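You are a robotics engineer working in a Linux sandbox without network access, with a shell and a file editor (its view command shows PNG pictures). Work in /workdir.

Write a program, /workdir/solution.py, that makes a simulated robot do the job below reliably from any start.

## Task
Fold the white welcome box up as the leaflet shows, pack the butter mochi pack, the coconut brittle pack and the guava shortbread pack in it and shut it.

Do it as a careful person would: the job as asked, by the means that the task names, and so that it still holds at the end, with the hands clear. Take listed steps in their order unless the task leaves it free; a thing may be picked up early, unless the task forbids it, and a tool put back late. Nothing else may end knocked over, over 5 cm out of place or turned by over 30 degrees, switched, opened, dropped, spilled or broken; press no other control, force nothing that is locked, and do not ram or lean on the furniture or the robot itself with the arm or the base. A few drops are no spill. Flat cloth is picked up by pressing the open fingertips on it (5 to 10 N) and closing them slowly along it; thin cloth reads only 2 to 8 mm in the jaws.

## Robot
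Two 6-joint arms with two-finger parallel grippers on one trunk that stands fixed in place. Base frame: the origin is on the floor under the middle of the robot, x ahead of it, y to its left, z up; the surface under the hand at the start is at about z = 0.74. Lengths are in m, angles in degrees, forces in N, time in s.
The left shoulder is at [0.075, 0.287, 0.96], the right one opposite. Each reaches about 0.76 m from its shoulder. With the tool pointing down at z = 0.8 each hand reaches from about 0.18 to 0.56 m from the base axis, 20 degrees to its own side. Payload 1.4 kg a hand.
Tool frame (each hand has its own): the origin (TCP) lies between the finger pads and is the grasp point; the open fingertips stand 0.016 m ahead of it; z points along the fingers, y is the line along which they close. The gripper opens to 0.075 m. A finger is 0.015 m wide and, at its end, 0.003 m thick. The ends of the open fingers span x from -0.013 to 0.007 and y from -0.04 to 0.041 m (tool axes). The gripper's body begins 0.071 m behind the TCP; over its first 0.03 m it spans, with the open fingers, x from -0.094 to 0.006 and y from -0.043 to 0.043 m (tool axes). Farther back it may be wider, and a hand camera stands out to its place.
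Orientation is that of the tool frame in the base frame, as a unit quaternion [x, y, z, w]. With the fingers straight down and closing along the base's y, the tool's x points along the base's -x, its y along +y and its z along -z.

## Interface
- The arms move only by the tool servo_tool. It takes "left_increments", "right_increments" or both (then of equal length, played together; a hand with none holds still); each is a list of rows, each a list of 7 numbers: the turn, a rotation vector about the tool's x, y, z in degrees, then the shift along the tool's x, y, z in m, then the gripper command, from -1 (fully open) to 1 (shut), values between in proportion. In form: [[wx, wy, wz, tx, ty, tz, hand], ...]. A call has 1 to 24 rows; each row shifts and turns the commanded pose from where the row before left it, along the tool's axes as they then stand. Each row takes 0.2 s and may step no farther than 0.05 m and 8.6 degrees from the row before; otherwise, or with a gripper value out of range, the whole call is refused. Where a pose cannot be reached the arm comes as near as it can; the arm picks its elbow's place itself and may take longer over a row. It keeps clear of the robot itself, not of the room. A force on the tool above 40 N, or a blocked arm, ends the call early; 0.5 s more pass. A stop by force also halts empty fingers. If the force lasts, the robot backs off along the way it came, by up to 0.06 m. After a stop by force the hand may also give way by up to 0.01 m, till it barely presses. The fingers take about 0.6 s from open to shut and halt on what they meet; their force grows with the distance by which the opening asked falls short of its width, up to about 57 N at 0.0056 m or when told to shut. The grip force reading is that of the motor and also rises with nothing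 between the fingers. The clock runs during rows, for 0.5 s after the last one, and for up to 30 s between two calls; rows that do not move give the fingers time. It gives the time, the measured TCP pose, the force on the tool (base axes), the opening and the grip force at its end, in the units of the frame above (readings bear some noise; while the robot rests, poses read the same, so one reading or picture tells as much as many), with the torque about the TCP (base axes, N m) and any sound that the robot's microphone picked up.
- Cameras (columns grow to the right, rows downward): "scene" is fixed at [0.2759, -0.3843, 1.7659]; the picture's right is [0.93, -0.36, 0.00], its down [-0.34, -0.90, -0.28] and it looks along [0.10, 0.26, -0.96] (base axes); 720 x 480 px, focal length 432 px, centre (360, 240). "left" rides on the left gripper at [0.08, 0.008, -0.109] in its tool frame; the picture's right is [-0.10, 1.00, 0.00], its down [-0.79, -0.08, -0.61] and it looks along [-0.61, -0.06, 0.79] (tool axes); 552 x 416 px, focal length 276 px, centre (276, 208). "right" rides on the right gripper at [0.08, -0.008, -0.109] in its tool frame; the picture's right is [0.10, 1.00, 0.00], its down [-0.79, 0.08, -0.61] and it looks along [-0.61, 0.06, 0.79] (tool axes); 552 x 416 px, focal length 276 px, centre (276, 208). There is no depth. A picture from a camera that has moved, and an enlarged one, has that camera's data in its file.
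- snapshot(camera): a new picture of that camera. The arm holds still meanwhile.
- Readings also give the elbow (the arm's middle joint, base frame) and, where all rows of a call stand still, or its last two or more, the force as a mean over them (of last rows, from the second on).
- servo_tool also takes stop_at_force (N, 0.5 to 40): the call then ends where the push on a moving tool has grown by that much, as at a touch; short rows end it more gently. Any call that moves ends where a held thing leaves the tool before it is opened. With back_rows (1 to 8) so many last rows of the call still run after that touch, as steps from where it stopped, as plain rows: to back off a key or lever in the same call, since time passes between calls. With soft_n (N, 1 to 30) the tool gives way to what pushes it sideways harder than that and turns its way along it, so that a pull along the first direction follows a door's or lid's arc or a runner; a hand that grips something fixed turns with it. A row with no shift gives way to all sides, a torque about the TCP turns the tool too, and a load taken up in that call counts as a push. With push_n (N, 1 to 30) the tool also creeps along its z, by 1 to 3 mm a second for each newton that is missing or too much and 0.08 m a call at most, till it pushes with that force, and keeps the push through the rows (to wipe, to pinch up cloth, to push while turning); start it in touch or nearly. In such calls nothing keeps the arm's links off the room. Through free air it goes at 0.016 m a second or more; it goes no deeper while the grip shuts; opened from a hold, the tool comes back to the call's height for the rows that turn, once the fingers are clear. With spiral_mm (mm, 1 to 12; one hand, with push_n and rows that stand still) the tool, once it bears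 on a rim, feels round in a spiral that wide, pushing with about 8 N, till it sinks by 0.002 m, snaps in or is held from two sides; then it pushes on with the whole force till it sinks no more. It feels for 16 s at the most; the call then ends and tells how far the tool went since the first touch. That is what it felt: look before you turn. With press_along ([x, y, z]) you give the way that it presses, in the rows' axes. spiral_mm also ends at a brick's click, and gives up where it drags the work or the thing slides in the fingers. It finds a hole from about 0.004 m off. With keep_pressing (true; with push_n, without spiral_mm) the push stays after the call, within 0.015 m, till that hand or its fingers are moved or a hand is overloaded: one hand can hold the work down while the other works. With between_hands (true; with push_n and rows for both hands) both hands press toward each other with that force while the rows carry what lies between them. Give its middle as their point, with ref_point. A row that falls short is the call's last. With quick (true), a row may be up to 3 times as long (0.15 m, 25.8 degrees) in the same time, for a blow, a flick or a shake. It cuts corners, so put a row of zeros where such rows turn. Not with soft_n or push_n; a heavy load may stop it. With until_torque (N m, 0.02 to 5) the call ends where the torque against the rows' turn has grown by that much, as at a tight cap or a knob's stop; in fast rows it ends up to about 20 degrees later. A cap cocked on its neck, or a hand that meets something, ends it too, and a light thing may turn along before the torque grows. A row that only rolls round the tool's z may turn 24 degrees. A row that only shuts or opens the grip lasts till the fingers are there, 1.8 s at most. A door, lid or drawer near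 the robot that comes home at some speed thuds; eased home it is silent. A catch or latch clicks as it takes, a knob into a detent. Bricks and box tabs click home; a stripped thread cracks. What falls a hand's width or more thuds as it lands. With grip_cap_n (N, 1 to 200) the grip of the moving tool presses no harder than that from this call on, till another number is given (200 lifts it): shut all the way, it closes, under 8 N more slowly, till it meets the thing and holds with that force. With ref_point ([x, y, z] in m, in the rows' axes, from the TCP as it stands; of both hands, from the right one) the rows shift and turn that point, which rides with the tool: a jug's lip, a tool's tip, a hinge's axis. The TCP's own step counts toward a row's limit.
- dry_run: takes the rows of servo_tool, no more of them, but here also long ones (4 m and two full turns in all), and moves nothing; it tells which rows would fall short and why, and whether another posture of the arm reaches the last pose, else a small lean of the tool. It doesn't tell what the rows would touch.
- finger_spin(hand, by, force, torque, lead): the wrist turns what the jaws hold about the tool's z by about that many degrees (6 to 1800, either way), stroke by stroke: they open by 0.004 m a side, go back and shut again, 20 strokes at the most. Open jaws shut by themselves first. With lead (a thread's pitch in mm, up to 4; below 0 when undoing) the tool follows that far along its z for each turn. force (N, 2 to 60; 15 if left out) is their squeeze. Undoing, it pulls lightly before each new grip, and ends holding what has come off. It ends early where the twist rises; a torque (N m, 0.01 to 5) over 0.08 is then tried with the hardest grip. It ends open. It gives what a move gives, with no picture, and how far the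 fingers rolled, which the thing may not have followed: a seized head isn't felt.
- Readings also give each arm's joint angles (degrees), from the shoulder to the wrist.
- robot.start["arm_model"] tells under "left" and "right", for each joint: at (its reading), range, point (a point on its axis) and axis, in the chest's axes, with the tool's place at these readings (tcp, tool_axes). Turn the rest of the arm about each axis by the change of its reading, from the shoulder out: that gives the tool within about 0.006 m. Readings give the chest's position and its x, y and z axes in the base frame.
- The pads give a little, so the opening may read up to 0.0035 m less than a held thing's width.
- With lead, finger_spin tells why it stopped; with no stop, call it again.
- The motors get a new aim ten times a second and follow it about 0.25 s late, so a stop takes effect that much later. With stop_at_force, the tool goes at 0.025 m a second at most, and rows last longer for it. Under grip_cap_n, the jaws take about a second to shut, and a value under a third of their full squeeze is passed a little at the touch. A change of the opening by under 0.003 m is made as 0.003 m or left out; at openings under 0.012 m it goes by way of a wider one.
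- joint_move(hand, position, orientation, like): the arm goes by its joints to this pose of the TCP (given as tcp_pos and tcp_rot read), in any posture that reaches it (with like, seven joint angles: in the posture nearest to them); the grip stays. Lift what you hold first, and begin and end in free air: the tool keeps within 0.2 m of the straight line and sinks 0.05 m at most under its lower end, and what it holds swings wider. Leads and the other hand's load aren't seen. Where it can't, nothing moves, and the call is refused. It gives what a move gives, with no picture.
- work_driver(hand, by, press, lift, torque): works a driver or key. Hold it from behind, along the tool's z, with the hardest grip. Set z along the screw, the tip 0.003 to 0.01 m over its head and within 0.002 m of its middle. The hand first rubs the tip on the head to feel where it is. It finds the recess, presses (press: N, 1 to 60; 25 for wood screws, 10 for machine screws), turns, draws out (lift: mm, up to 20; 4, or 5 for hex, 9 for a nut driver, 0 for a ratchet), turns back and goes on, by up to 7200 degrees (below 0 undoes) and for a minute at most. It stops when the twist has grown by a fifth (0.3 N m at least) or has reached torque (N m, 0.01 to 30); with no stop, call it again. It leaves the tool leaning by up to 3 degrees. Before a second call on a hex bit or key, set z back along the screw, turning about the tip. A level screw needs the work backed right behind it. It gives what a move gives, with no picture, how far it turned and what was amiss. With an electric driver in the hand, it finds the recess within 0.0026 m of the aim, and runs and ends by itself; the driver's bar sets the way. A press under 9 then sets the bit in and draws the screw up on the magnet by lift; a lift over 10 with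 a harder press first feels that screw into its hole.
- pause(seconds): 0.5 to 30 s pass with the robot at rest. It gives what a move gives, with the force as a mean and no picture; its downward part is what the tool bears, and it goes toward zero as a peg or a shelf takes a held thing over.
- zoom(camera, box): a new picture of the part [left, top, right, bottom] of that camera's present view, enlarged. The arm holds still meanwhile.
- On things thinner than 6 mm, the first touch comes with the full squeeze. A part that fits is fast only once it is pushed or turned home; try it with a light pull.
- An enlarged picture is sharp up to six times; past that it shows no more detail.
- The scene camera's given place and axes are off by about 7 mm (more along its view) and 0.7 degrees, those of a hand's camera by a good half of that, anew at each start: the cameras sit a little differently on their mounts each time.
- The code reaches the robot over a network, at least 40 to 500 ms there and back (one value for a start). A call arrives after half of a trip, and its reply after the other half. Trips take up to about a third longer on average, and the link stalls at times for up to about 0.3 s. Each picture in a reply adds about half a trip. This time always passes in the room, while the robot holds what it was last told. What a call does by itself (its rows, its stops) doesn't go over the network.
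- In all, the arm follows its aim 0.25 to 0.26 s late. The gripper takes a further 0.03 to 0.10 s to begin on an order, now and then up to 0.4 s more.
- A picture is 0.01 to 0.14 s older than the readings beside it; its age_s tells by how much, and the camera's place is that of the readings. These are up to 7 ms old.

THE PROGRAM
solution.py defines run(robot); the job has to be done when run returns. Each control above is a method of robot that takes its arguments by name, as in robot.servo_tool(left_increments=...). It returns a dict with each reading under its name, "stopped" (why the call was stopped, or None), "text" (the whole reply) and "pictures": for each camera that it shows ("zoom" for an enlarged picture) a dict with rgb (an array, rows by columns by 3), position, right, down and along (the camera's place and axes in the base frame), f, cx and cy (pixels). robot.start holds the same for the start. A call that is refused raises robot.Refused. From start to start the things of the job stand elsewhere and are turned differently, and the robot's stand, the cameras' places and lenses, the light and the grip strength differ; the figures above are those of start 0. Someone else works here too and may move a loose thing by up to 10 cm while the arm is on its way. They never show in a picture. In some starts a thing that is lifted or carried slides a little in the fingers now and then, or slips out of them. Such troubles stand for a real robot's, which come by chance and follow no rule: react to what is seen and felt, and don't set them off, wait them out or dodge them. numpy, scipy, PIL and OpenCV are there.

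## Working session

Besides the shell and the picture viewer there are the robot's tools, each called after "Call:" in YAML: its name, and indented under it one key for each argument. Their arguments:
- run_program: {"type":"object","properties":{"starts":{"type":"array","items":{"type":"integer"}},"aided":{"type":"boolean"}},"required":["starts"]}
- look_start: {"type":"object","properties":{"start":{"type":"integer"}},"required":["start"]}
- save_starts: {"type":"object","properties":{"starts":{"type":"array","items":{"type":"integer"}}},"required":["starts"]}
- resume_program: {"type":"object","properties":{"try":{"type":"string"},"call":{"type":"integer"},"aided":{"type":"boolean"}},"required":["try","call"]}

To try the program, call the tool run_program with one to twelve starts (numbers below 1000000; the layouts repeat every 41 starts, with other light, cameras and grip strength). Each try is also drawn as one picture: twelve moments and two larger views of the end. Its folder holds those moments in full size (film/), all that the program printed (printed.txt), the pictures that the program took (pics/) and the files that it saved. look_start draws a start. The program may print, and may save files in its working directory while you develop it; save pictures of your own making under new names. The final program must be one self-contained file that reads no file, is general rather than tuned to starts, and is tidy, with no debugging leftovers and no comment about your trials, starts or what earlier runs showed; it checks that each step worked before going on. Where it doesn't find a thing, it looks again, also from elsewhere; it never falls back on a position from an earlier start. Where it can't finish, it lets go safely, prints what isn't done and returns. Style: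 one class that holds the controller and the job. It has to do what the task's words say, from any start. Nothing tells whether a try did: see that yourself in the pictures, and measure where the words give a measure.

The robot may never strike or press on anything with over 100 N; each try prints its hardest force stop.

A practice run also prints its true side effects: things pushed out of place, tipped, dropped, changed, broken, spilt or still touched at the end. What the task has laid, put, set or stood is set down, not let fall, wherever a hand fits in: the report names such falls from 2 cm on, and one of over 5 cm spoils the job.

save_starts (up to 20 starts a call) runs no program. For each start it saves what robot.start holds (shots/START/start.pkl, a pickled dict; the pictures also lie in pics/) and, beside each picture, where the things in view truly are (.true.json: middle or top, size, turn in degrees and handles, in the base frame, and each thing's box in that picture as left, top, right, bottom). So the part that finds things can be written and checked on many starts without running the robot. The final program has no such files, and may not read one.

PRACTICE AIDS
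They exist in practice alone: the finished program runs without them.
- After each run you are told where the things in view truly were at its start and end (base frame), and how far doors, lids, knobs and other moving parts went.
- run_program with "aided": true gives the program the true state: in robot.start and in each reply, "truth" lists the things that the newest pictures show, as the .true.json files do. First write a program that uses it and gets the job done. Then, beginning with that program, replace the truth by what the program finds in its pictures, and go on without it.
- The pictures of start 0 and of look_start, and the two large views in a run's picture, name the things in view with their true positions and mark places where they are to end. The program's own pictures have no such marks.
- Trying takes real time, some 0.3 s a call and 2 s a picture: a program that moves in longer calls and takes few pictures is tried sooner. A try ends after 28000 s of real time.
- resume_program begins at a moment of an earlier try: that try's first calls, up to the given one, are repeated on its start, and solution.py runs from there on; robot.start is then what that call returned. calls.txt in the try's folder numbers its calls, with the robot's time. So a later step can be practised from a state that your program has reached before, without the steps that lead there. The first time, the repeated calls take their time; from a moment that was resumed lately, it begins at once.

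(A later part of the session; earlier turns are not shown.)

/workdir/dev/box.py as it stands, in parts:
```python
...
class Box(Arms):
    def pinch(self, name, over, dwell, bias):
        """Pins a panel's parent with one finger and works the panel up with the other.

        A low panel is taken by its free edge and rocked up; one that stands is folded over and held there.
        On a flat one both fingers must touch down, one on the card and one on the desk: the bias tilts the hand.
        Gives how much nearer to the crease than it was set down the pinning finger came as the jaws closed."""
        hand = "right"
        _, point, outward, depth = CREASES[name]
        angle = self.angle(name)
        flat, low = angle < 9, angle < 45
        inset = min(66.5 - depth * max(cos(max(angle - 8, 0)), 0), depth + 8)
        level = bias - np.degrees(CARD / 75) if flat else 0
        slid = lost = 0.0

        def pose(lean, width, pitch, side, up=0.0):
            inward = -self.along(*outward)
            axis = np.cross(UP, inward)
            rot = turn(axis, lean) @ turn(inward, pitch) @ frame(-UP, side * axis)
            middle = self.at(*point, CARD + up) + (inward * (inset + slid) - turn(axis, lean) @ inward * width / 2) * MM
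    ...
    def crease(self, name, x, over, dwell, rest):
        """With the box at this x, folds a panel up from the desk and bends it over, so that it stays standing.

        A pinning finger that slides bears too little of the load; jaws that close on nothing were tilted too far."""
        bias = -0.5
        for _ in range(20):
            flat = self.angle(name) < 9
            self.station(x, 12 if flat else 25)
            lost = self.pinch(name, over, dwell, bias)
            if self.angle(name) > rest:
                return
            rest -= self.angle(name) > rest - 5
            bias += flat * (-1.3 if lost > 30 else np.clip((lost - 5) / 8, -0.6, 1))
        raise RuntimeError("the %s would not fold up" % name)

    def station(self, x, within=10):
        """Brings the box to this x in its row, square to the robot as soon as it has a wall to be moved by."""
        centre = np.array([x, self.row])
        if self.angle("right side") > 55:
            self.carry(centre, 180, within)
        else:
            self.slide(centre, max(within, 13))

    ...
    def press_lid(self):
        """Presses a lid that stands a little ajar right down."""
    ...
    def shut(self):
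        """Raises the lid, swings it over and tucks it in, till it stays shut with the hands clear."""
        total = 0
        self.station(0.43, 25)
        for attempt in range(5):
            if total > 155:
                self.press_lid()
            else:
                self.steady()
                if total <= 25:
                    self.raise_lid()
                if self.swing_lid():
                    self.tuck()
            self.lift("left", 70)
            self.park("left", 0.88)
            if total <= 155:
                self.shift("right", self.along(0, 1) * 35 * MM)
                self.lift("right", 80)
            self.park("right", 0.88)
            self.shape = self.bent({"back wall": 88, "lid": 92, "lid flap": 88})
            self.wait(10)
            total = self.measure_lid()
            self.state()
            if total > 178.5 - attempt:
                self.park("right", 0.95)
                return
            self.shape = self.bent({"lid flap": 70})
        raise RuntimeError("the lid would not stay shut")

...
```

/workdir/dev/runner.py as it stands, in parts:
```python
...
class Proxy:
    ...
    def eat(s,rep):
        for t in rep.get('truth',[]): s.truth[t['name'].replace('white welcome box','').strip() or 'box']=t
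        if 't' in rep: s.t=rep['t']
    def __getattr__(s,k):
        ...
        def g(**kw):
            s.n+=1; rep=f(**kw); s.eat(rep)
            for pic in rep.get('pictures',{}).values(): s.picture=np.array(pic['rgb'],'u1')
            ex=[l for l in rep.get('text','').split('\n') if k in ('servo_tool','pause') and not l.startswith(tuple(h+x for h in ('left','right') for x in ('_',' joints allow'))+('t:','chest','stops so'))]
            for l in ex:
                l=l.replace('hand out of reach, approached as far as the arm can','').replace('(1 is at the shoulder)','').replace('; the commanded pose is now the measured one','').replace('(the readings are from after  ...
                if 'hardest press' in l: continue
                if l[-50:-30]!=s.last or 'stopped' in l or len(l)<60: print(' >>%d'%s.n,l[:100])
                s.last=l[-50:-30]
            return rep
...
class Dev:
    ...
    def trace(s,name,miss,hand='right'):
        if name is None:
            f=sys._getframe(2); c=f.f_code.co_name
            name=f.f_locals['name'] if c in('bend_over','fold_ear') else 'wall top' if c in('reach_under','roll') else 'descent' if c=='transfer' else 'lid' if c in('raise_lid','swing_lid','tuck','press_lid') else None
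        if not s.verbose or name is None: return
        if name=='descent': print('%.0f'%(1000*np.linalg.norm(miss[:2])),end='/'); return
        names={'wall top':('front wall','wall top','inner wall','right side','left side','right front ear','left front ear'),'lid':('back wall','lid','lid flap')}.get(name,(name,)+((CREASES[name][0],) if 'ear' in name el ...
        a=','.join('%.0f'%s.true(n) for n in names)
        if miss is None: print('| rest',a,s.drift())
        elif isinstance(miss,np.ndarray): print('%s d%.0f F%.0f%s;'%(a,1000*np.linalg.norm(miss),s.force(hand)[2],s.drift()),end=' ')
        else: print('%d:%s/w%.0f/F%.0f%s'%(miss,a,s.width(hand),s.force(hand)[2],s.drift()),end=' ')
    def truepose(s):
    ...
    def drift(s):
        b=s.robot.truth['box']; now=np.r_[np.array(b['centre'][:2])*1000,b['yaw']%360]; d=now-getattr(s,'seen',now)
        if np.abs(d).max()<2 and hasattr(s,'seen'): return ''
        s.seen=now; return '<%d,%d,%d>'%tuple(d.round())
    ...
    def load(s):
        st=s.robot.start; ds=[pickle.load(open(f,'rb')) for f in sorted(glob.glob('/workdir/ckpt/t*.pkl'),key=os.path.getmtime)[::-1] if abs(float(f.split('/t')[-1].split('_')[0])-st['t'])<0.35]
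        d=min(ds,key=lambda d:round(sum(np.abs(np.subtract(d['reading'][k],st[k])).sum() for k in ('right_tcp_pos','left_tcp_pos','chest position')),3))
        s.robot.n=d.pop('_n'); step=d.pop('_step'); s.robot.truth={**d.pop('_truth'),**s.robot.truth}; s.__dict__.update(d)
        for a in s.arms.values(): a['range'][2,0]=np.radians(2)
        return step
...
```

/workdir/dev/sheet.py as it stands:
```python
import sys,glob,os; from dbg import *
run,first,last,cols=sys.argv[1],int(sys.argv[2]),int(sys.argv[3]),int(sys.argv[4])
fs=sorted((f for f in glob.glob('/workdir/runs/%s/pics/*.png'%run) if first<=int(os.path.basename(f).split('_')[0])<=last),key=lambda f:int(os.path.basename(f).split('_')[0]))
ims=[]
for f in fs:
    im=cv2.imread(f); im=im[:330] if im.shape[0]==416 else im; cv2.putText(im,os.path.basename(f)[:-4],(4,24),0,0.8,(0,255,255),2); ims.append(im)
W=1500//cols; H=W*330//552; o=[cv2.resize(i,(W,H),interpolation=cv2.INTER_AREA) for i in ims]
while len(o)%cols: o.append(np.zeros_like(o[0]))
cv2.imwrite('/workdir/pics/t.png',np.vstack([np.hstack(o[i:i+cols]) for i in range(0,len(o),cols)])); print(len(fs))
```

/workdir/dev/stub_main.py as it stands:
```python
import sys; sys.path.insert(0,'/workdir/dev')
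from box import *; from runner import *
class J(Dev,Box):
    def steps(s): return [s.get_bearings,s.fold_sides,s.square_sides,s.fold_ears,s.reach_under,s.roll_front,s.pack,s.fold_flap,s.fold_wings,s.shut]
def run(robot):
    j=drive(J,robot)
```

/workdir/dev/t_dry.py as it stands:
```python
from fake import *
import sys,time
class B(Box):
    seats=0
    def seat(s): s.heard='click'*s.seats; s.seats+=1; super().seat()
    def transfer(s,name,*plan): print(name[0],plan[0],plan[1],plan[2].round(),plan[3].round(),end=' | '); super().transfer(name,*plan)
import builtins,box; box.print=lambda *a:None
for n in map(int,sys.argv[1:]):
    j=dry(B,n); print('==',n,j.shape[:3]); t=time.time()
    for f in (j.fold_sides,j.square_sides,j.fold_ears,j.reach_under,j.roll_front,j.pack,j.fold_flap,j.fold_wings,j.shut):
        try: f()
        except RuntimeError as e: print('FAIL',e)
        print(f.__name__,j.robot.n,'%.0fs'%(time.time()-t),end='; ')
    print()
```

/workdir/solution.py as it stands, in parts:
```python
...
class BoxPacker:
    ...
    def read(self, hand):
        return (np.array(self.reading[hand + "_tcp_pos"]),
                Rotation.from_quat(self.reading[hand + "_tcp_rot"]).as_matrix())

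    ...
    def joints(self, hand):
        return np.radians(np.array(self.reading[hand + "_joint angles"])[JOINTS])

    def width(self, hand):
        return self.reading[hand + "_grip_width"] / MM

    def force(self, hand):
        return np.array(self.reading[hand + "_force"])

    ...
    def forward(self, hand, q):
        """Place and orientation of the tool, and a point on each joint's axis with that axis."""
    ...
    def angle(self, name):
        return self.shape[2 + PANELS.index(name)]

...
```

View /workdir/runs/118_start104/pics/000_scene.png

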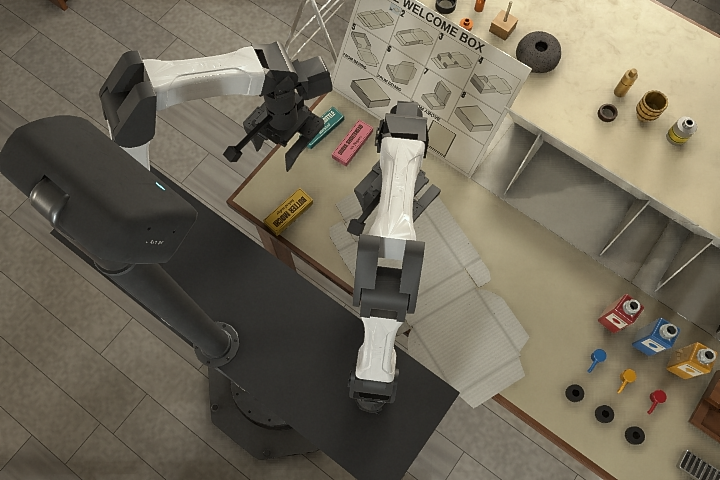

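```bash
cd /workdir; python - <<'E'
import json,numpy as np
np.set_printoptions(precision=3,suppress=True)
c=json.load(open('runs/118_start104/pics/000_scene.json'))
def bp(u,v,z):
    r=np.array(c['along'])+np.array(c['right'])*(u-c['cx'])/c['f']+np.array(c['down'])*(v-c['cy'])/c['f']
    p=np.array(c['position']); return p+r*(z-p[2])/r[2]
for n,uv in dict(bl=(333,90),br=(470,178),strut1=(505,195),strut2=(600,255),strut3=(662,290),base0=(472,180)).items(): print(n,bp(*uv,0.74))
for z in (0.9,0.95,1.0,1.05):
    print(z,bp(510,112,z),bp(719,243,z),bp(532,72,z))
E
cd dev; python sheet.py 118_start104 128 225 4
```

```text
bl [0.612 0.236 0.74 ]
br [ 0.614 -0.172  0.74 ]
strut1 [ 0.626 -0.261  0.74 ]
strut2 [ 0.629 -0.512  0.74 ]
strut3 [ 0.639 -0.662  0.74 ]
base0 [ 0.612 -0.178  0.74 ]
0.9 [ 0.718 -0.176  0.9  ] [ 0.711 -0.673  0.9  ] [ 0.834 -0.16   0.9  ]
0.95 [ 0.685 -0.184  0.95 ] [ 0.679 -0.66   0.95 ] [ 0.796 -0.169  0.95 ]
1.0 [ 0.652 -0.191  1.   ] [ 0.646 -0.647  1.   ] [ 0.759 -0.177  1.   ]
1.05 [ 0.619 -0.199  1.05 ] [ 0.613 -0.634  1.05 ] [ 0.721 -0.185  1.05 ]
7
```

View /workdir/pics/t.png

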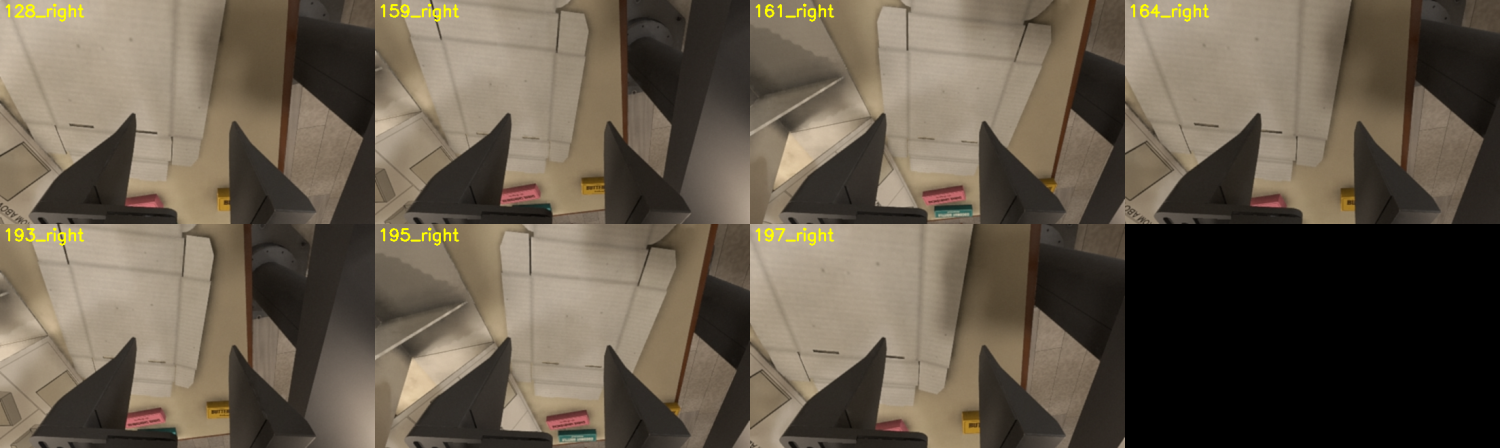

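```bash
cd /workdir/dev; python sheet.py 118_start104 196 420 4; for f in $(ls ../runs/118_start104/pics/*.json | sed 's/.*pics.//' | sort -n | awk -F_ '$1>=126 && $1<=420'); do echo -n "$f "; python -c "
import json,sys
c=json.load(open('../runs/118_start104/pics/$f')); print(c['position'],c['along'])"; done
```

```text
19
126_right.json [0.3314, -0.154, 0.9373] [0.6805, -0.0439, -0.7314]
128_right.json [0.3114, -0.2065, 0.9656] [0.1989, 0.6398, -0.7424]
159_right.json [0.3034, -0.2932, 1.0588] [0.1626, 0.642, -0.7492]
161_right.json [0.4297, -0.3426, 1.0668] [0.1843, 0.6246, -0.7588]
164_right.json [0.313, -0.2067, 0.9682] [0.1892, 0.6358, -0.7483]
193_right.json [0.3037, -0.293, 1.062] [0.1624, 0.6375, -0.7532]
195_right.json [0.4268, -0.3427, 1.0657] [0.1816, 0.6245, -0.7596]
197_right.json [0.3185, -0.2111, 0.9657] [0.1501, 0.6504, -0.7446]
229_right.json [0.308, -0.3056, 1.0657] [0.1088, 0.6282, -0.7704]
231_right.json [0.4187, -0.3672, 1.066] [0.2333, 0.607, -0.7597]
233_right.json [0.3353, -0.1661, 0.9665] [0.6543, -0.1369, -0.7437]
256_right.json [0.3275, -0.1475, 0.9394] [0.6598, -0.0478, -0.7499]
258_right.json [0.3164, -0.2092, 0.9643] [0.1612, 0.6513, -0.7415]
291_right.json [0.3121, -0.2892, 1.0978] [0.0719, 0.6002, -0.7966]
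293_right.json [0.3785, -0.2747, 1.0603] [0.3821, 0.5567, -0.7375]
295_right.json [0.3558, -0.059, 0.9706] [0.5853, -0.2794, -0.7611]
319_right.json [0.3285, -0.1357, 0.9407] [0.616, -0.1412, -0.775]
322_right.json [0.3148, -0.178, 0.9625] [0.3035, 0.6125, -0.7299]
348_right.json [0.2729, -0.2488, 1.0606] [0.3033, 0.5981, -0.7419]
350_right.json [0.386, -0.3303, 1.0608] [0.3279, 0.5815, -0.7445]
352_right.json [0.3205, -0.181, 0.965] [0.2949, 0.6091, -0.7362]
381_right.json [0.2886, -0.248, 1.0963] [0.1968, 0.5686, -0.7987]
384_right.json [0.3937, -0.3268, 1.0637] [0.365, 0.5634, -0.7412]
386_right.json [0.3365, -0.1777, 0.9655] [0.3251, 0.5868, -0.7417]
399_right.json [0.4642, -0.333, 1.0679] [-0.0244, 0.6266, -0.779]
401_right.json [0.5386, -0.25, 0.9703] [-0.0737, 0.6355, -0.7686]
```

View /workdir/pics/t.png

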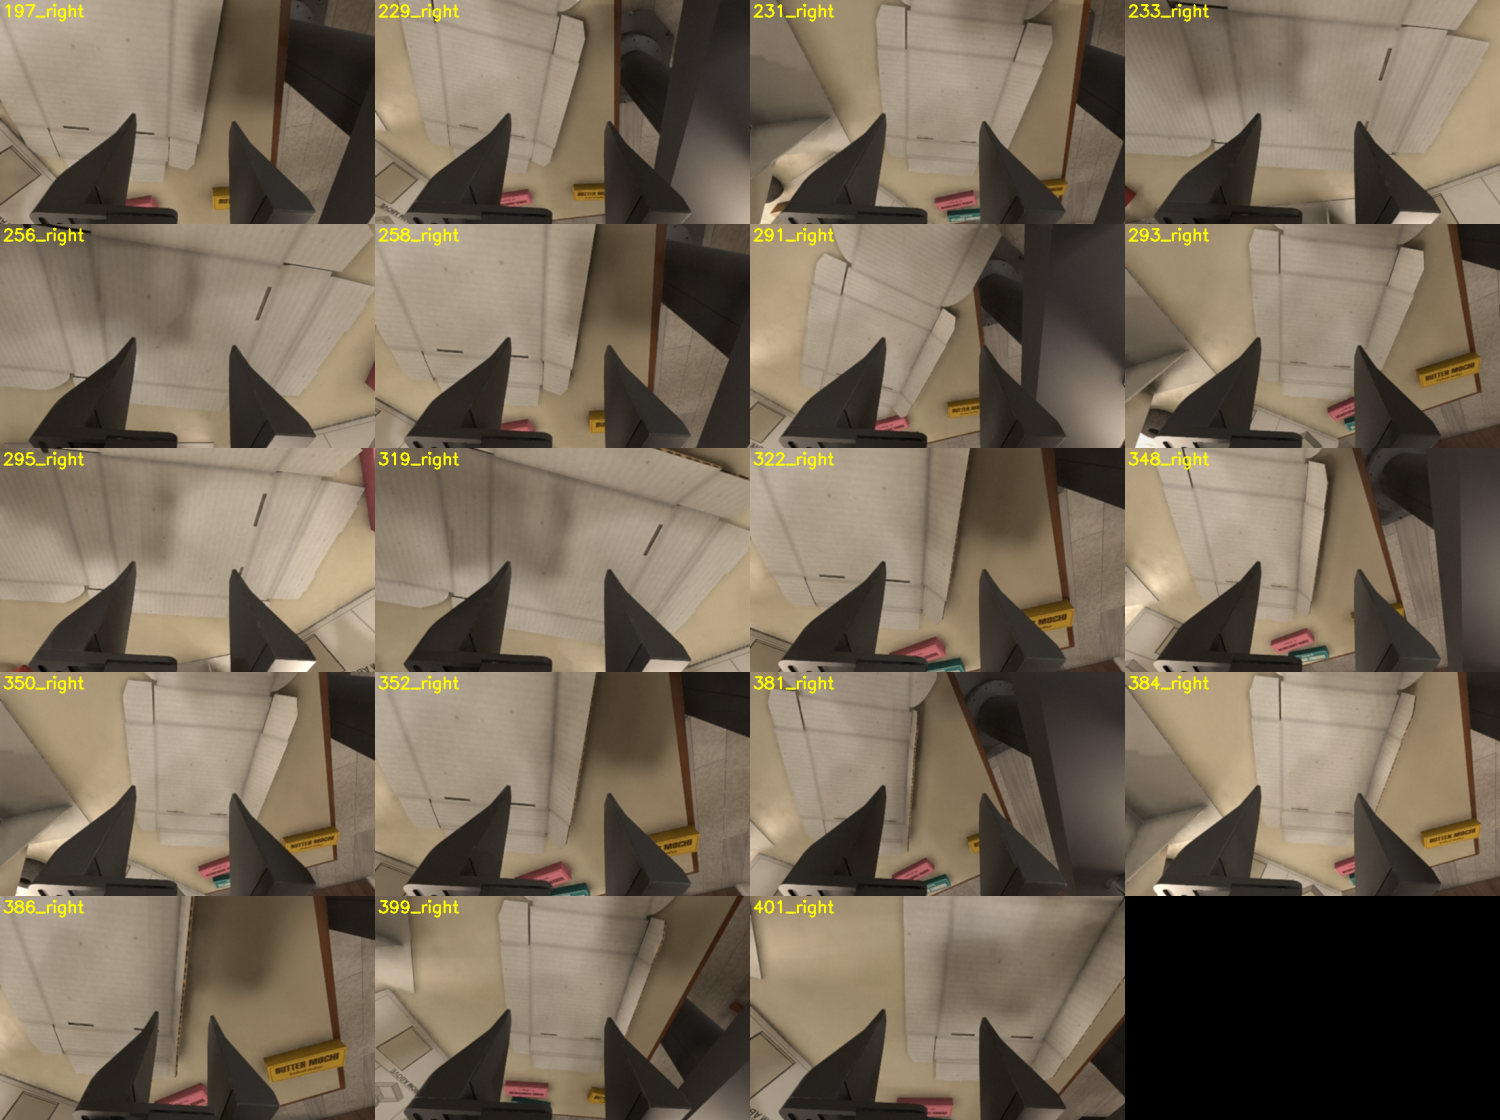

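```bash
cd /workdir/dev; ls ../runs/118_start101/pics/*.png | sed 's/.*pics.//' | sort -n | awk -F_ '$1>=1100' | tr '\n' ' '; python sheet.py 118_start101 1080 1330 5
```

```text
1110_right.png 1112_right.png 1115_right.png 1127_right.png 1129_right.png 1155_right.png 1157_right.png 1159_right.png 1188_right.png 1190_right.png 1192_right.png 1204_right.png 1206_right.png 1234_right.png 1236_right.png 1240_right.png 1271_right.png 1273_right.png 1276_right.png 1307_right.png 1309_right.png 1312_right.png 1338_right.png 1340_right.png 1342_left.png 1351_right.png 1371_right.png 1373_right.png 1375_right.png 1395_right.png 1397_right.png 1399_right.png 1401_left.png 1430_right.png 1432_right.png 1434_right.png 1436_left.png 1438_left.png 1466_right.png 1468_right.png 1470_right.png 1472_left.png 1474_left.png 1496_left.png 1523_right.png 1525_right.png 1527_right.png 1529_left.png 1531_left.png 1541_right.png 1543_right.png 1562_right.png 1564_right.png 1566_right.png 1568_right.png 1587_right.png 1589_right.png 1591_right.png 1593_right.png 1613_right.png 1615_right.png 1617_right.png 1634_left.png 1664_right.png 1666_right.png 1668_right.png 22
```

View /workdir/pics/t.png

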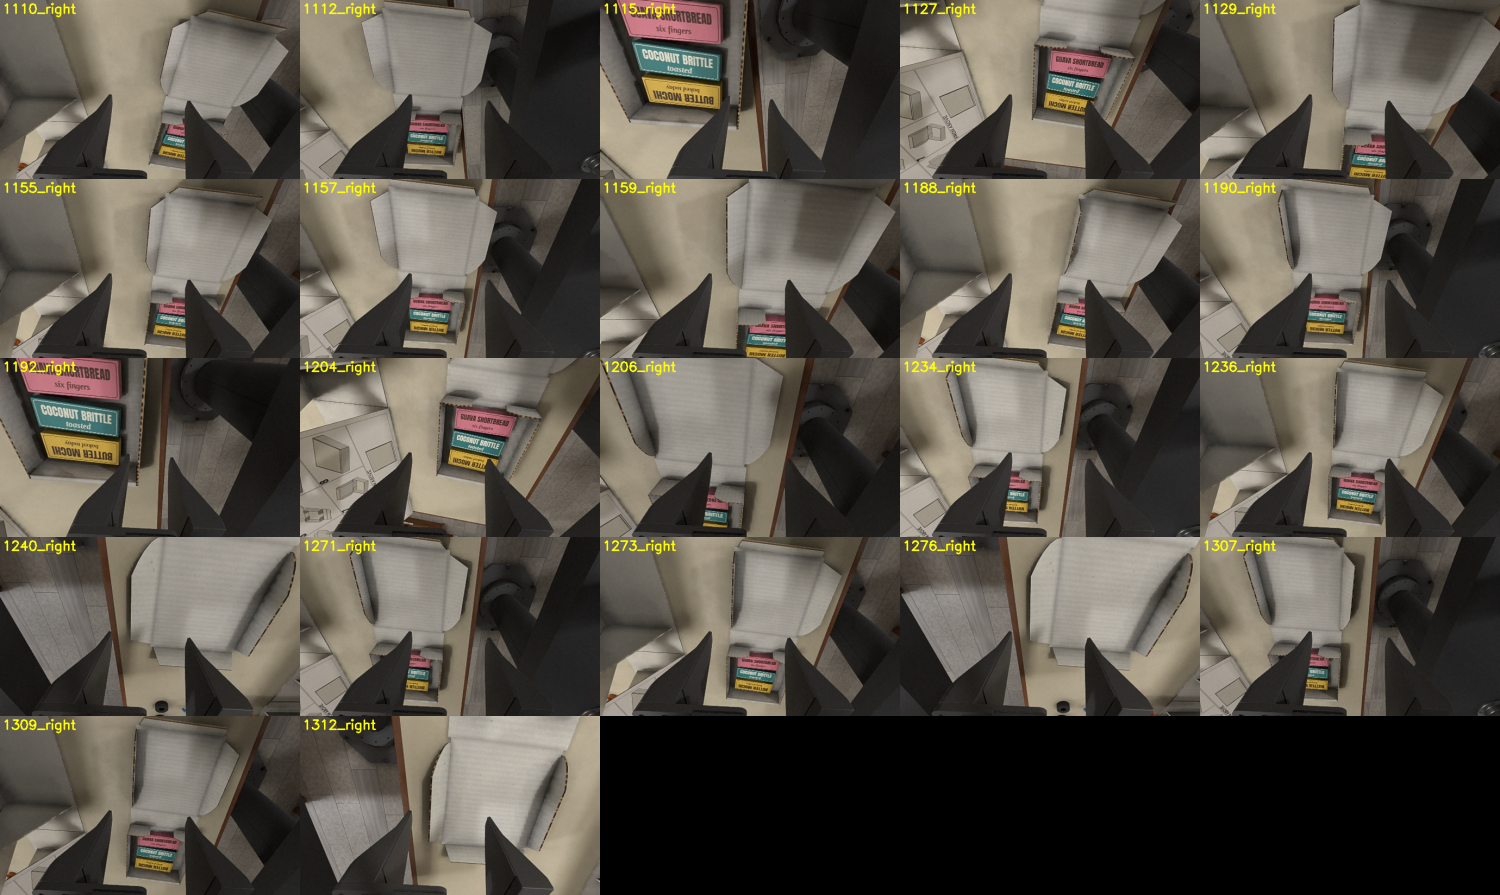

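```bash
cd /workdir/dev; python sheet.py 118_start101 1338 1700 6; awk '$1>=1290' ../runs/118_start101/calls.txt | awk '{printf "%s:%d%s ", $1,$2,substr($4,1,2)}' | cut -c1-4500
```

```text
44
1290:2235se 1291:2237se 1292:2239se 1293:2240se 1294:2242se 1295:2243se 1296:2245se 1297:2250pa 1298:2252se 1299:2254se 1300:2255se 1301:2257se 1302:2262se 1303:2263sn 1304:2265se 1305:2266sn 1306:2269se 1307:2270sn 1308:2279se 1309:2281se 1310:2282se 1311:2284se 1312:2285se 1313:2287se 1314:2288se 1315:2290se 1316:2291se 1317:2293se 1318:2294se 1319:2295se 1320:2297se 1321:2302se 1322:2303se 1323:2305se 1324:2310se 1325:2321pa 1326:2327se 1327:2327sn 1328:2330se 1329:2330sn 1330:2334se 1331:2334sn 1332:2342se 1333:2343sn 1334:2346se 1335:2347se 1336:2348se 1337:2349se 1338:2350se 1339:2351se 1340:2352se 1341:2356se 1342:2357se 1343:2358se 1344:2360se 1345:2361se 1346:2362se 1347:2364se 1348:2365se 1349:2366se 1350:2367se 1351:2368se 1352:2370se 1353:2371se 1354:2373se 1355:2378se 1356:2379se 1357:2381se 1358:2386se 1359:2397pa 1360:2403se 1361:2403sn 1362:2406se 1363:2406sn 1364:2409se 1365:2410sn 1366:2421se 1367:2421sn 1368:2426se 1369:2427sn 1370:2430se 1371:2431se 1372:2432se 1373:2434se 1374:2435se 1375:2436se 1376:2437se 1377:2440se 1378:2442se 1379:2443se 1380:2445se 1381:2446se 1382:2447se 1383:2448se 1384:2450se 1385:2451se 1386:2452se 1387:2453se 1388:2455se 1389:2456se 1390:2458se 1391:2463se 1392:2464se 1393:2466se 1394:2471se 1395:2482pa 1396:2487se 1397:2488sn 1398:2490se 1399:2490sn 1400:2494se 1401:2494sn 1402:2504se 1403:2504sn 1404:2510se 1405:2510sn 1406:2515se 1407:2516se 1408:2517se 1409:2518se 1410:2519se 1411:2521se 1412:2522se 1413:2525se 1414:2526se 1415:2527se 1416:2529se 1417:2530se 1418:2531se 1419:2532se 1420:2534se 1421:2535se 1422:2536se 1423:2537se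 1424:2539se 1425:2542se 1426:2542sn 1427:2545se 1428:2546se 1429:2548se 1430:2549se 1431:2551se 1432:2553se 1433:2554se 1434:2555se 1435:2557se 1436:2558se 1437:2559se 1438:2560se 1439:2562se 1440:2563se 1441:2564se 1442:2566se 1443:2567se 1444:2569se 1445:2578pa 1446:2580se 1447:2585se 1448:2586se 1449:2588se 1450:2593se 1451:2603pa 1452:2609se 1453:2609sn 1454:2612se 1455:2612sn 1456:2616se 1457:2616sn 1458:2626se 1459:2627sn 1460:2632se 1461:2632sn 1462:2636se 1463:2637se 1464:2638se 1465:2639se 1466:2640se 1467:2642se 1468:2643se 1469:2648se 1470:2648sn 1471:2655se 1472:2655sn 1473:2661se 1474:2662se 1475:2663se 1476:2665se 1477:2666se 1478:2670se 1479:2671se 1480:2673se 1481:2675se 1482:2676se 1483:2678se 1484:2679se 1485:2684pa 1486:2685se 1487:2687se 1488:2689se 1489:2691se 1490:2696se 1491:2696sn 1492:2699se 1493:2699sn 1494:2703se 1495:2703sn 1496:2713se 1497:2714sn 1498:2717se 1499:2718se 1500:2720se 1501:2721se 1502:2722se 1503:2726se 1504:2727se 1505:2729se 1506:2731se 1507:2732se 1508:2734se 1509:2735se 1510:2740pa 1511:2741se 1512:2743se 1513:2745se 1514:2746se 1515:2751se 1516:2752sn 1517:2755se 1518:2755sn 1519:2758se 1520:2759sn 1521:2769se 1522:2769sn 1523:2772se 1524:2773se 1525:2774se 1526:2775se 1527:2777se 1528:2780se 1529:2782se 1530:2783se 1531:2785se 1532:2786se 1533:2788se 1534:2789se 1535:2793pa 1536:2795se 1537:2796se 1538:2798se 1539:2799se 1540:2805se 1541:2805sn 1542:2808se 1543:2808sn 1544:2811se 1545:2812sn 1546:2821se 1547:2823se 1548:2824se 1549:2826se 1550:2827se 1551:2829se 1552:2830se 1553:2832se 1554:2833se 1555:2834se 1556:2836se 1557:2837se 1558:2838se 1559:2839se 1560:2841se 1561:2844se 1562:2844sn 1563:2847se 1564:2849se 1565:2850se 1566:2852se 1567:2854se 1568:2855se 1569:2856se 1570:2857se 1571:2859se 1572:2860se 1573:2861se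 1574:2862se 1575:2863se 1576:2864se 1577:2865se 1578:2867se 1579:2868se 1580:2869se 1581:2870se 1582:2871se 1583:2880pa 1584:2883se 1585:2887se 1586:2889se 1587:2891se 1588:2895se 1589:2906pa 1590:2912se 1591:2913se 1592:2913sn 1593:2917se 1594:2918sn 1595:2920se 1596:2921sn 1597:2923se 1598:2925se 1599:2927se 1600:2929se 1601:2932se 1602:2937se 
```

View /workdir/pics/t.png

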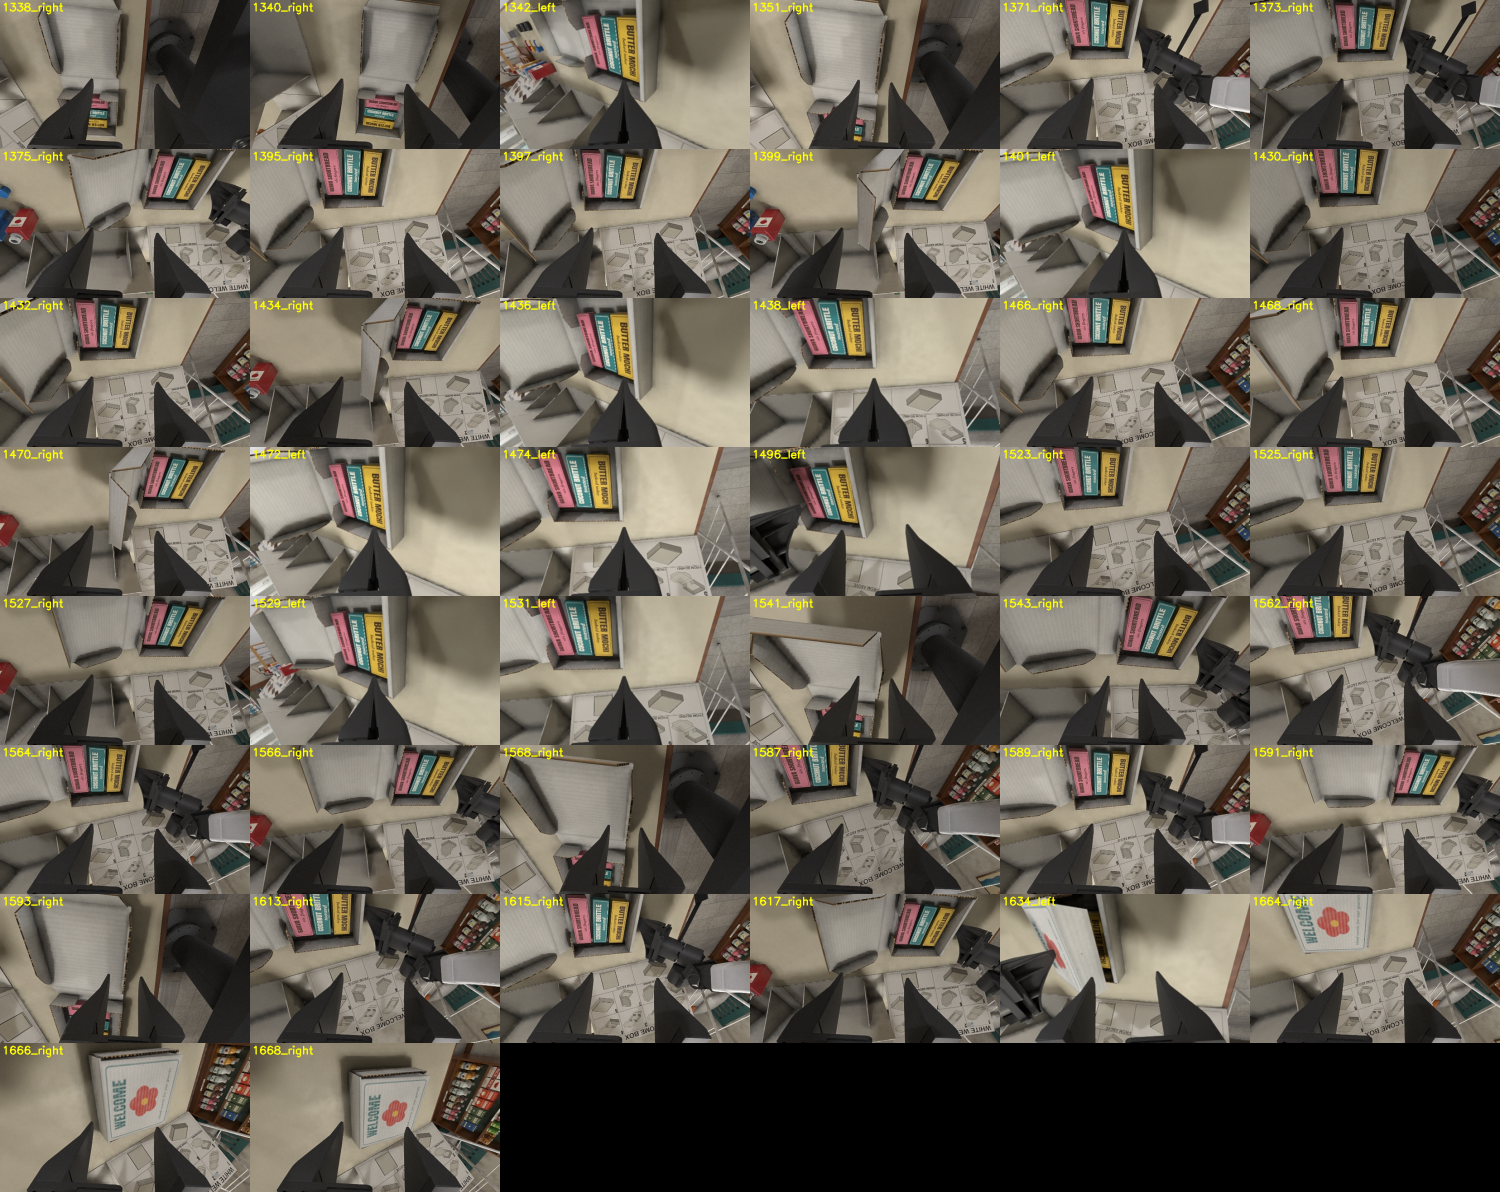

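```bash
cd /workdir/dev; python - <<'E'
s=open('box.py').read()
s=s.replace('''    def pinch(self, name, over, dwell, bias):''','''    def pinch(self, name, over, dwell, bias, standing):''')
s=s.replace('''        flat, low = angle < 9, angle < 45
''','''        flat, low = angle < 9, not standing
''')
s=s.replace('''        bias = -0.5
        for _ in range(20):
            flat = self.angle(name) < 9
            self.station(x, 12 if flat else 25)
            lost = self.pinch(name, over, dwell, bias)
            if self.angle(name) > rest:
                return
''','''        bias, stalled = -0.5, False
        for _ in range(20):
            before = self.angle(name)
            flat = before < 9
            self.station(x, 12 if flat else 25)
            lost = self.pinch(name, over, dwell, bias, before > (32 if stalled else 44))
            if self.angle(name) > rest:
                return
            stalled = not stalled and self.angle(name) < before + 5
''')
s=s.replace('''        total = 0
        self.station(0.43, 25)
        for attempt in range(5):
            if total > 155:
                self.press_lid()
''','''        total = presses = 0
        self.station(0.43, 25)
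        for _ in range(10):
            if total > 155:
                presses += 1
                self.press_lid()
''')
s=s.replace("total > 178.5 - attempt","total > 178.5 - min(presses, 4)")
open('box.py','w').write(s)
r=open('runner.py').read()
r=r.replace("""'lid':('back wall','lid','lid flap')}""","""'lid':('back wall','lid','lid flap','right lid wing','left lid wing')}""")
r=r.replace("""else: print('%d:%s/w%.0f/F%.0f%s'%(miss,a,s.width(hand),s.force(hand)[2],s.drift()),end=' ')""","""else: print('%d:%s/w%.0f/F%.0f%s%s'%(miss,a,s.width(hand),s.force(hand)[2],s.wrist(hand),s.drift()),end=' ')
        s.record(hand,name)
    def wrist(s,hand):
        q=s.joints(hand); x=s.forward(hand,q)[2][4,0]
        return '/x%de%d'%(1000*x,np.degrees(q[2])) if x>0.56 or np.degrees(q[2])<35 else ''
    def record(s,hand,name): pass""")
r=r.replace("""s.n+=1; rep=f(**kw); s.eat(rep)""","""s.n+=1; rep=f(**kw); s.eat(rep)
            if 't' in rep and 'right_force' in rep:
                with open('readings.txt','a') as o: print(s.n,k,rep['t'],len(kw.get('right_increments',kw.get('left_increments',[]))),*[rep[h+x] for h in ('right','left') for x in ('_tcp_pos','_joint angles','_force','_grip_width')],rep['stopped'],file=o)""")
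open('runner.py','w').write(r)
E
python t_dry.py 3 2>&1 | tail -3; cp stub_main.py ../solution.py
```

```text
== 3 [ 464. -207.  154.]
fold_sides 245 4s; square_sides 305 4s; fold_ears 384 6s; reach_under 405 6s; roll_front 532 8s; b right [0, 0, 0] [381.   3. 232.] [ 425. -212.  180.] | c left [12, 0, 0] [549. 100. 164.] [380. -97. 180.] | c right [0, 0, 0] [380. -97. 180.] [ 425. -263.  180.] | g left [24, 0, 0] [527.  26. 184.] [430. -97. 180.] | g right [0, 0, 0] [430. -97. 180.] [ 425. -306.  180.] | pack 635 15s; fold_flap 703 17s; fold_wings 878 23s; shut 1026 26s; 
```

Call:
run_program:
  starts: [101,102,104,142,145,186,183,143,227,112,113,114]
  aided: true

```text
start 101: the program ran to its end; ended at 2301 s after 1359 calls; force stops 2, the hardest at 50 N; side effects: none; picture: runs/119_start101/film.png
truly, at the start (base frame, m): white welcome box middle [0.424, -0.077, 0.741], turned -165.0 degrees; butter mochi pack middle [0.336, 0.244, 0.751], turned -109.0 degrees; white welcome box inside top [0.424, -0.078, 0.743], turned -165.0 degrees; coconut brittle pack middle [0.468, 0.259, 0.749], turned 150.0 degrees; guava shortbread pack middle [0.439, 0.164, 0.75], turned 90.0 degrees; white welcome box right front ear middle [0.287, 0.009, 0.741], turned to -0.0 degrees (shut 90.0, open 0.0); white welcome box right side middle [0.317, -0.105, 0.741], turned to 0.0 degrees (shut 90.0, open 0.0); white welcome box front wall middle [0.394, 0.035, 0.741], turned to -0.0 degrees (shut 90.0, open 0.0); white welcome box wall top middle [0.387, 0.062, 0.741], turned to -0.0 degrees (shut 90.0, open 0.0); white welcome box inner wall middle [0.381, 0.088, 0.741], turned to 0.0 degrees (shut 90.0, open 0.0); white welcome box right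 back ear middle [0.346, -0.216, 0.741], turned to 0.0 degrees (shut 90.0, open 0.0); white welcome box back wall middle [0.453, -0.189, 0.741], turned to -0.0 degrees (shut 90.0, open 0.0); white welcome box left front ear middle [0.501, 0.065, 0.741], turned to -0.0 degrees (shut 90.0, open 0.0); white welcome box left side middle [0.531, -0.049, 0.741], turned to 0.0 degrees (shut 90.0, open 0.0); white welcome box right lid wing middle [0.384, -0.324, 0.741], turned to 0.0 degrees (shut 90.0, open 0.0); white welcome box left back ear middle [0.56, -0.16, 0.741], turned to 0.0 degrees (shut 90.0, open 0.0)
truly, at the end (base frame, m): white welcome box middle [0.451, -0.023, 0.741], turned 176.0 degrees; butter mochi pack middle [0.46, 0.023, 0.754], turned -95.0 degrees; red syrup bottle middle [0.56, -0.515, 0.803], turned -94.0 degrees; blue syrup bottle middle [0.56, -0.597, 0.803], turned -87.0 degrees; white welcome box right back ear middle [0.385, -0.107, 0.766], turned to 89.5 degrees (shut 90.0, open 0.0); white welcome box right front ear middle [0.399, 0.069, 0.766], turned to 89.6 degrees (shut 90.0, open 0.0); white welcome box wall top middle [0.456, 0.066, 0.789], turned to 92.3 degrees (shut 90.0, open 0.0); white welcome box back wall middle [0.444, -0.115, 0.766], turned to 87.3 degrees (shut 90.0, open 0.0); white welcome box front wall middle [0.457, 0.069, 0.766], turned to 89.4 degrees (shut 90.0, open 0.0); white welcome box lid flap middle [0.456, 0.057, 0.774], turned to 87.9 degrees (shut 90.0, open 0.0); white welcome box inner wall middle [0.456, 0.062, 0.766], turned to 86.8 degrees (shut 90.0, open 0.0); yellow syrup bottle middle [0.56, -0.679, 0.803], turned -84.0 degrees
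truly, parts that move: white welcome box right front ear turns from 90 (shut) to 0 (open) degrees: -0 at the start, -78.2 to 156.9 on the way, 89.6 at the end; white welcome box right side turns from 90 (shut) to 0 (open) degrees: 0 at the start, 0 to 160.7 on the way, 89.6 at the end; white welcome box front wall turns from 90 (shut) to 0 (open) degrees: -0 at the start, -0 to 90.7 on the way, 89.4 at the end; white welcome box wall top turns from 90 (shut) to 0 (open) degrees: -0 at the start, -0 to 97.6 on the way, 92.3 at the end; white welcome box inner wall turns from 90 (shut) to 0 (open) degrees: 0 at the start, 0 to 109.6 on the way, 86.8 at the end; white welcome box right back ear turns from 90 (shut) to 0 (open) degrees: 0 at the start, -78.2 to 157.3 on the way, 89.5 at the end; white welcome box back wall turns from 90 (shut) to 0 (open) degrees: -0 at the start, -1 to 90.6 on the way, 87.3 at the end; white welcome box left front ear turns from 90 (shut) to 0 (open) degrees: -0 at the start, -77.5 to 158.3 on the way, 89.6 at the end
get_bearings@41 fold_sides@351 square_sides@455 fold_ears@562 reach_under@591 roll_front@666 pack@794 fold_flap@917 fold_wings@1267 shut@1359
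 [1359] t2301 [0.451, -0.023] 176.0  bw=87 fw=89 iw=87 lbe=89 lfe=90 llw=98 ls=90 l=92 lf=88 rbe=90 rfe=90 rlw=88 rs=90 wt=92

start 102: the program ran to its end; ended at 2856 s after 1876 calls; force stops 10, the hardest at 52 N; side effects: none; picture: runs/119_start102/film.png
truly, at the start (base frame, m): white welcome box middle [0.484, -0.152, 0.741], turned 175.0 degrees; butter mochi pack middle [0.387, 0.194, 0.751], turned -122.0 degrees; white welcome box inside top [0.484, -0.154, 0.743], turned 175.0 degrees; coconut brittle pack middle [0.597, 0.211, 0.749], turned -13.0 degrees; guava shortbread pack middle [0.512, 0.182, 0.75], turned -169.0 degrees; white welcome box right side middle [0.374, -0.141, 0.741], turned to 0.0 degrees (shut 90.0, open 0.0); white welcome box right front ear middle [0.385, -0.025, 0.741], turned to -0.0 degrees (shut 90.0, open 0.0); white welcome box right back ear middle [0.363, -0.256, 0.741], turned to 0.0 degrees (shut 90.0, open 0.0); white welcome box front wall middle [0.495, -0.037, 0.741], turned to -0.0 degrees (shut 90.0, open 0.0); white welcome box wall top middle [0.498, -0.009, 0.741], turned to -0.0 degrees (shut 90.0, open 0.0); white welcome box inner wall middle [0.5, 0.017, 0.741], turned to 0.0 degrees (shut 90.0, open 0.0); white welcome box back wall middle [0.473, -0.267, 0.741], turned to -0.0 degrees (shut 90.0, open 0.0); white welcome box right lid wing middle [0.362, -0.371, 0.741], turned to 0.0 degrees (shut 90.0, open 0.0); white welcome box left side middle [0.594, -0.162, 0.741], turned to 0.0 degrees (shut 90.0, open 0.0); white welcome box left front ear middle [0.605, -0.045, 0.741], turned to -0.0 degrees (shut 90.0, open 0.0); white welcome box lid middle [0.463, -0.377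, 0.741], turned to 0.0 degrees (shut 90.0, open 0.0)
truly, at the end (base frame, m): white welcome box middle [0.429, -0.071, 0.741], turned 180.0 degrees; butter mochi pack middle [0.428, -0.024, 0.754], turned -90.0 degrees; white welcome box inside top [0.429, -0.072, 0.743], turned 180.0 degrees; coconut brittle pack middle [0.429, -0.074, 0.752], turned 91.0 degrees; guava shortbread pack middle [0.429, -0.124, 0.753], turned -90.0 degrees; white welcome box right back ear middle [0.369, -0.159, 0.766], turned to 89.5 degrees (shut 90.0, open 0.0); white welcome box back wall middle [0.429, -0.163, 0.766], turned to 87.5 degrees (shut 90.0, open 0.0); red syrup bottle middle [0.56, -0.565, 0.803], turned -94.0 degrees; white welcome box left back ear middle [0.488, -0.159, 0.765], turned to 89.4 degrees (shut 90.0, open 0.0); white welcome box right lid wing middle [0.349, -0.074, 0.769], turned to 96.3 degrees (shut 90.0, open 0.0); white welcome box right side middle [0.342, -0.07, 0.766], turned to 89.6 degrees (shut 90.0, open 0.0); white welcome box lid middle [0.429, -0.078, 0.788], turned to 93.5 degrees (shut 90.0, open 0.0); blue syrup bottle middle [0.56, -0.647, 0.803], turned -87.0 degrees
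truly, parts that move: white welcome box right side turns from 90 (shut) to 0 (open) degrees: 0 at the start, 0 to 160.6 on the way, 89.6 at the end; white welcome box right front ear turns from 90 (shut) to 0 (open) degrees: -0 at the start, -77.8 to 154.6 on the way, 89.6 at the end; white welcome box right back ear turns from 90 (shut) to 0 (open) degrees: 0 at the start, -77.8 to 159.4 on the way, 89.5 at the end; white welcome box front wall turns from 90 (shut) to 0 (open) degrees: -0 at the start, -0 to 90.7 on the way, 89.4 at the end; white welcome box wall top turns from 90 (shut) to 0 (open) degrees: -0 at the start, -0.1 to 98.4 on the way, 93.4 at the end; white welcome box inner wall turns from 90 (shut) to 0 (open) degrees: 0 at the start, 0 to 109.6 on the way, 85.8 at the end; white welcome box back wall turns from 90 (shut) to 0 (open) degrees: -0 at the start, -3.3 to 90.5 on the way, 87.5 at the end; white welcome box right lid wing turns from 90 (shut) to 0 (open) degrees: 0 at the start, 0 to 169.5 on the way, 96.3 at the end
get_bearings@41 fold_sides@574 square_sides@681 fold_ears@790 reach_under@817 roll_front@890 pack@1224 fold_flap@1378 fold_wings@1768 shut@1876
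 [1876] t2856 [0.429, -0.071] 180.0  bw=88 fw=89 iw=86 lbe=89 lfe=90 llw=99 ls=90 l=94 lf=86 rbe=90 rfe=90 rlw=96 rs=90 wt=93

start 104: the program ran to its end; ended at 1569 s after 1077 calls; force stops 1, the hardest at 40 N; side effects: none; picture: runs/119_start104/film.png
truly, at the start (base frame, m): white welcome box middle [0.369, -0.179, 0.741], turned 158.0 degrees; butter mochi pack middle [0.285, 0.102, 0.751], turned 82.0 degrees; white welcome box inside top [0.368, -0.18, 0.743], turned 158.0 degrees; coconut brittle pack middle [0.504, 0.176, 0.749], turned -98.0 degrees; guava shortbread pack middle [0.516, 0.092, 0.75], turned -87.0 degrees; white welcome box right side middle [0.267, -0.136, 0.741], turned to 0.0 degrees (shut 90.0, open 0.0); white welcome box right front ear middle [0.312, -0.028, 0.741], turned to -0.0 degrees (shut 90.0, open 0.0); white welcome box front wall middle [0.413, -0.072, 0.741], turned to -0.0 degrees (shut 90.0, open 0.0); white welcome box wall top middle [0.424, -0.046, 0.741], turned to -0.0 degrees (shut 90.0, open 0.0); white welcome box right back ear middle [0.223, -0.243, 0.741], turned to 0.0 degrees (shut 90.0, open 0.0); white welcome box back wall middle [0.325, -0.286, 0.741], turned to -0.0 degrees (shut 90.0, open 0.0); white welcome box inner wall middle [0.434, -0.021, 0.741], turned to 0.0 degrees (shut 90.0, open 0.0); white welcome box left side middle [0.471, -0.221, 0.741], turned to 0.0 degrees (shut 90.0, open 0.0); white welcome box left front ear middle [0.516, -0.112, 0.741], turned to -0.0 degrees (shut 90.0, open 0.0); white welcome box left back ear middle [0.427, -0.327, 0.741], turned to 0.0 degrees (shut 90.0, open 0.0); white welcome box right lid wing middle [0.188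, -0.352, 0.741], turned to 0.0 degrees (shut 90.0, open 0.0)
truly, at the end (base frame, m): white welcome box middle [0.42, -0.134, 0.742], turned -178.0 degrees; butter mochi pack middle [0.285, 0.102, 0.751], turned 82.0 degrees; white welcome box inside top [0.42, -0.135, 0.743], turned -178.0 degrees; coconut brittle pack middle [0.504, 0.176, 0.749], turned -98.0 degrees; guava shortbread pack middle [0.516, 0.092, 0.75], turned -87.0 degrees; white welcome box inner wall middle [0.416, -0.029, 0.795], turned to 74.5 degrees (shut 90.0, open 0.0); white welcome box wall top middle [0.415, -0.009, 0.78], turned to 28.5 degrees (shut 90.0, open 0.0); white welcome box front wall middle [0.416, -0.026, 0.759], turned to 47.6 degrees (shut 90.0, open 0.0); white welcome box right front ear middle [0.36, -0.047, 0.765], turned to 88.5 degrees (shut 90.0, open 0.0); white welcome box left front ear middle [0.473, -0.042, 0.765], turned to 88.5 degrees (shut 90.0, open 0.0); white welcome box right side middle [0.334, -0.137, 0.766], turned to 91.8 degrees (shut 90.0, open 0.0); white welcome box left side middle [0.505, -0.13, 0.766], turned to 91.9 degrees (shut 90.0, open 0.0); white welcome box right back ear middle [0.365, -0.225, 0.765], turned to 88.1 degrees (shut 90.0, open 0.0); white welcome box left back ear middle [0.483, -0.226, 0.765], turned to 75.1 degrees (shut 90.0, open 0.0); white welcome box back wall middle [0.424, -0.249, 0.741], turned to -0.0 degrees (shut 90.0, open 0.0); white welcome box leaflet middle [0.709, 0.028, 0.873], turned -89.0 degrees
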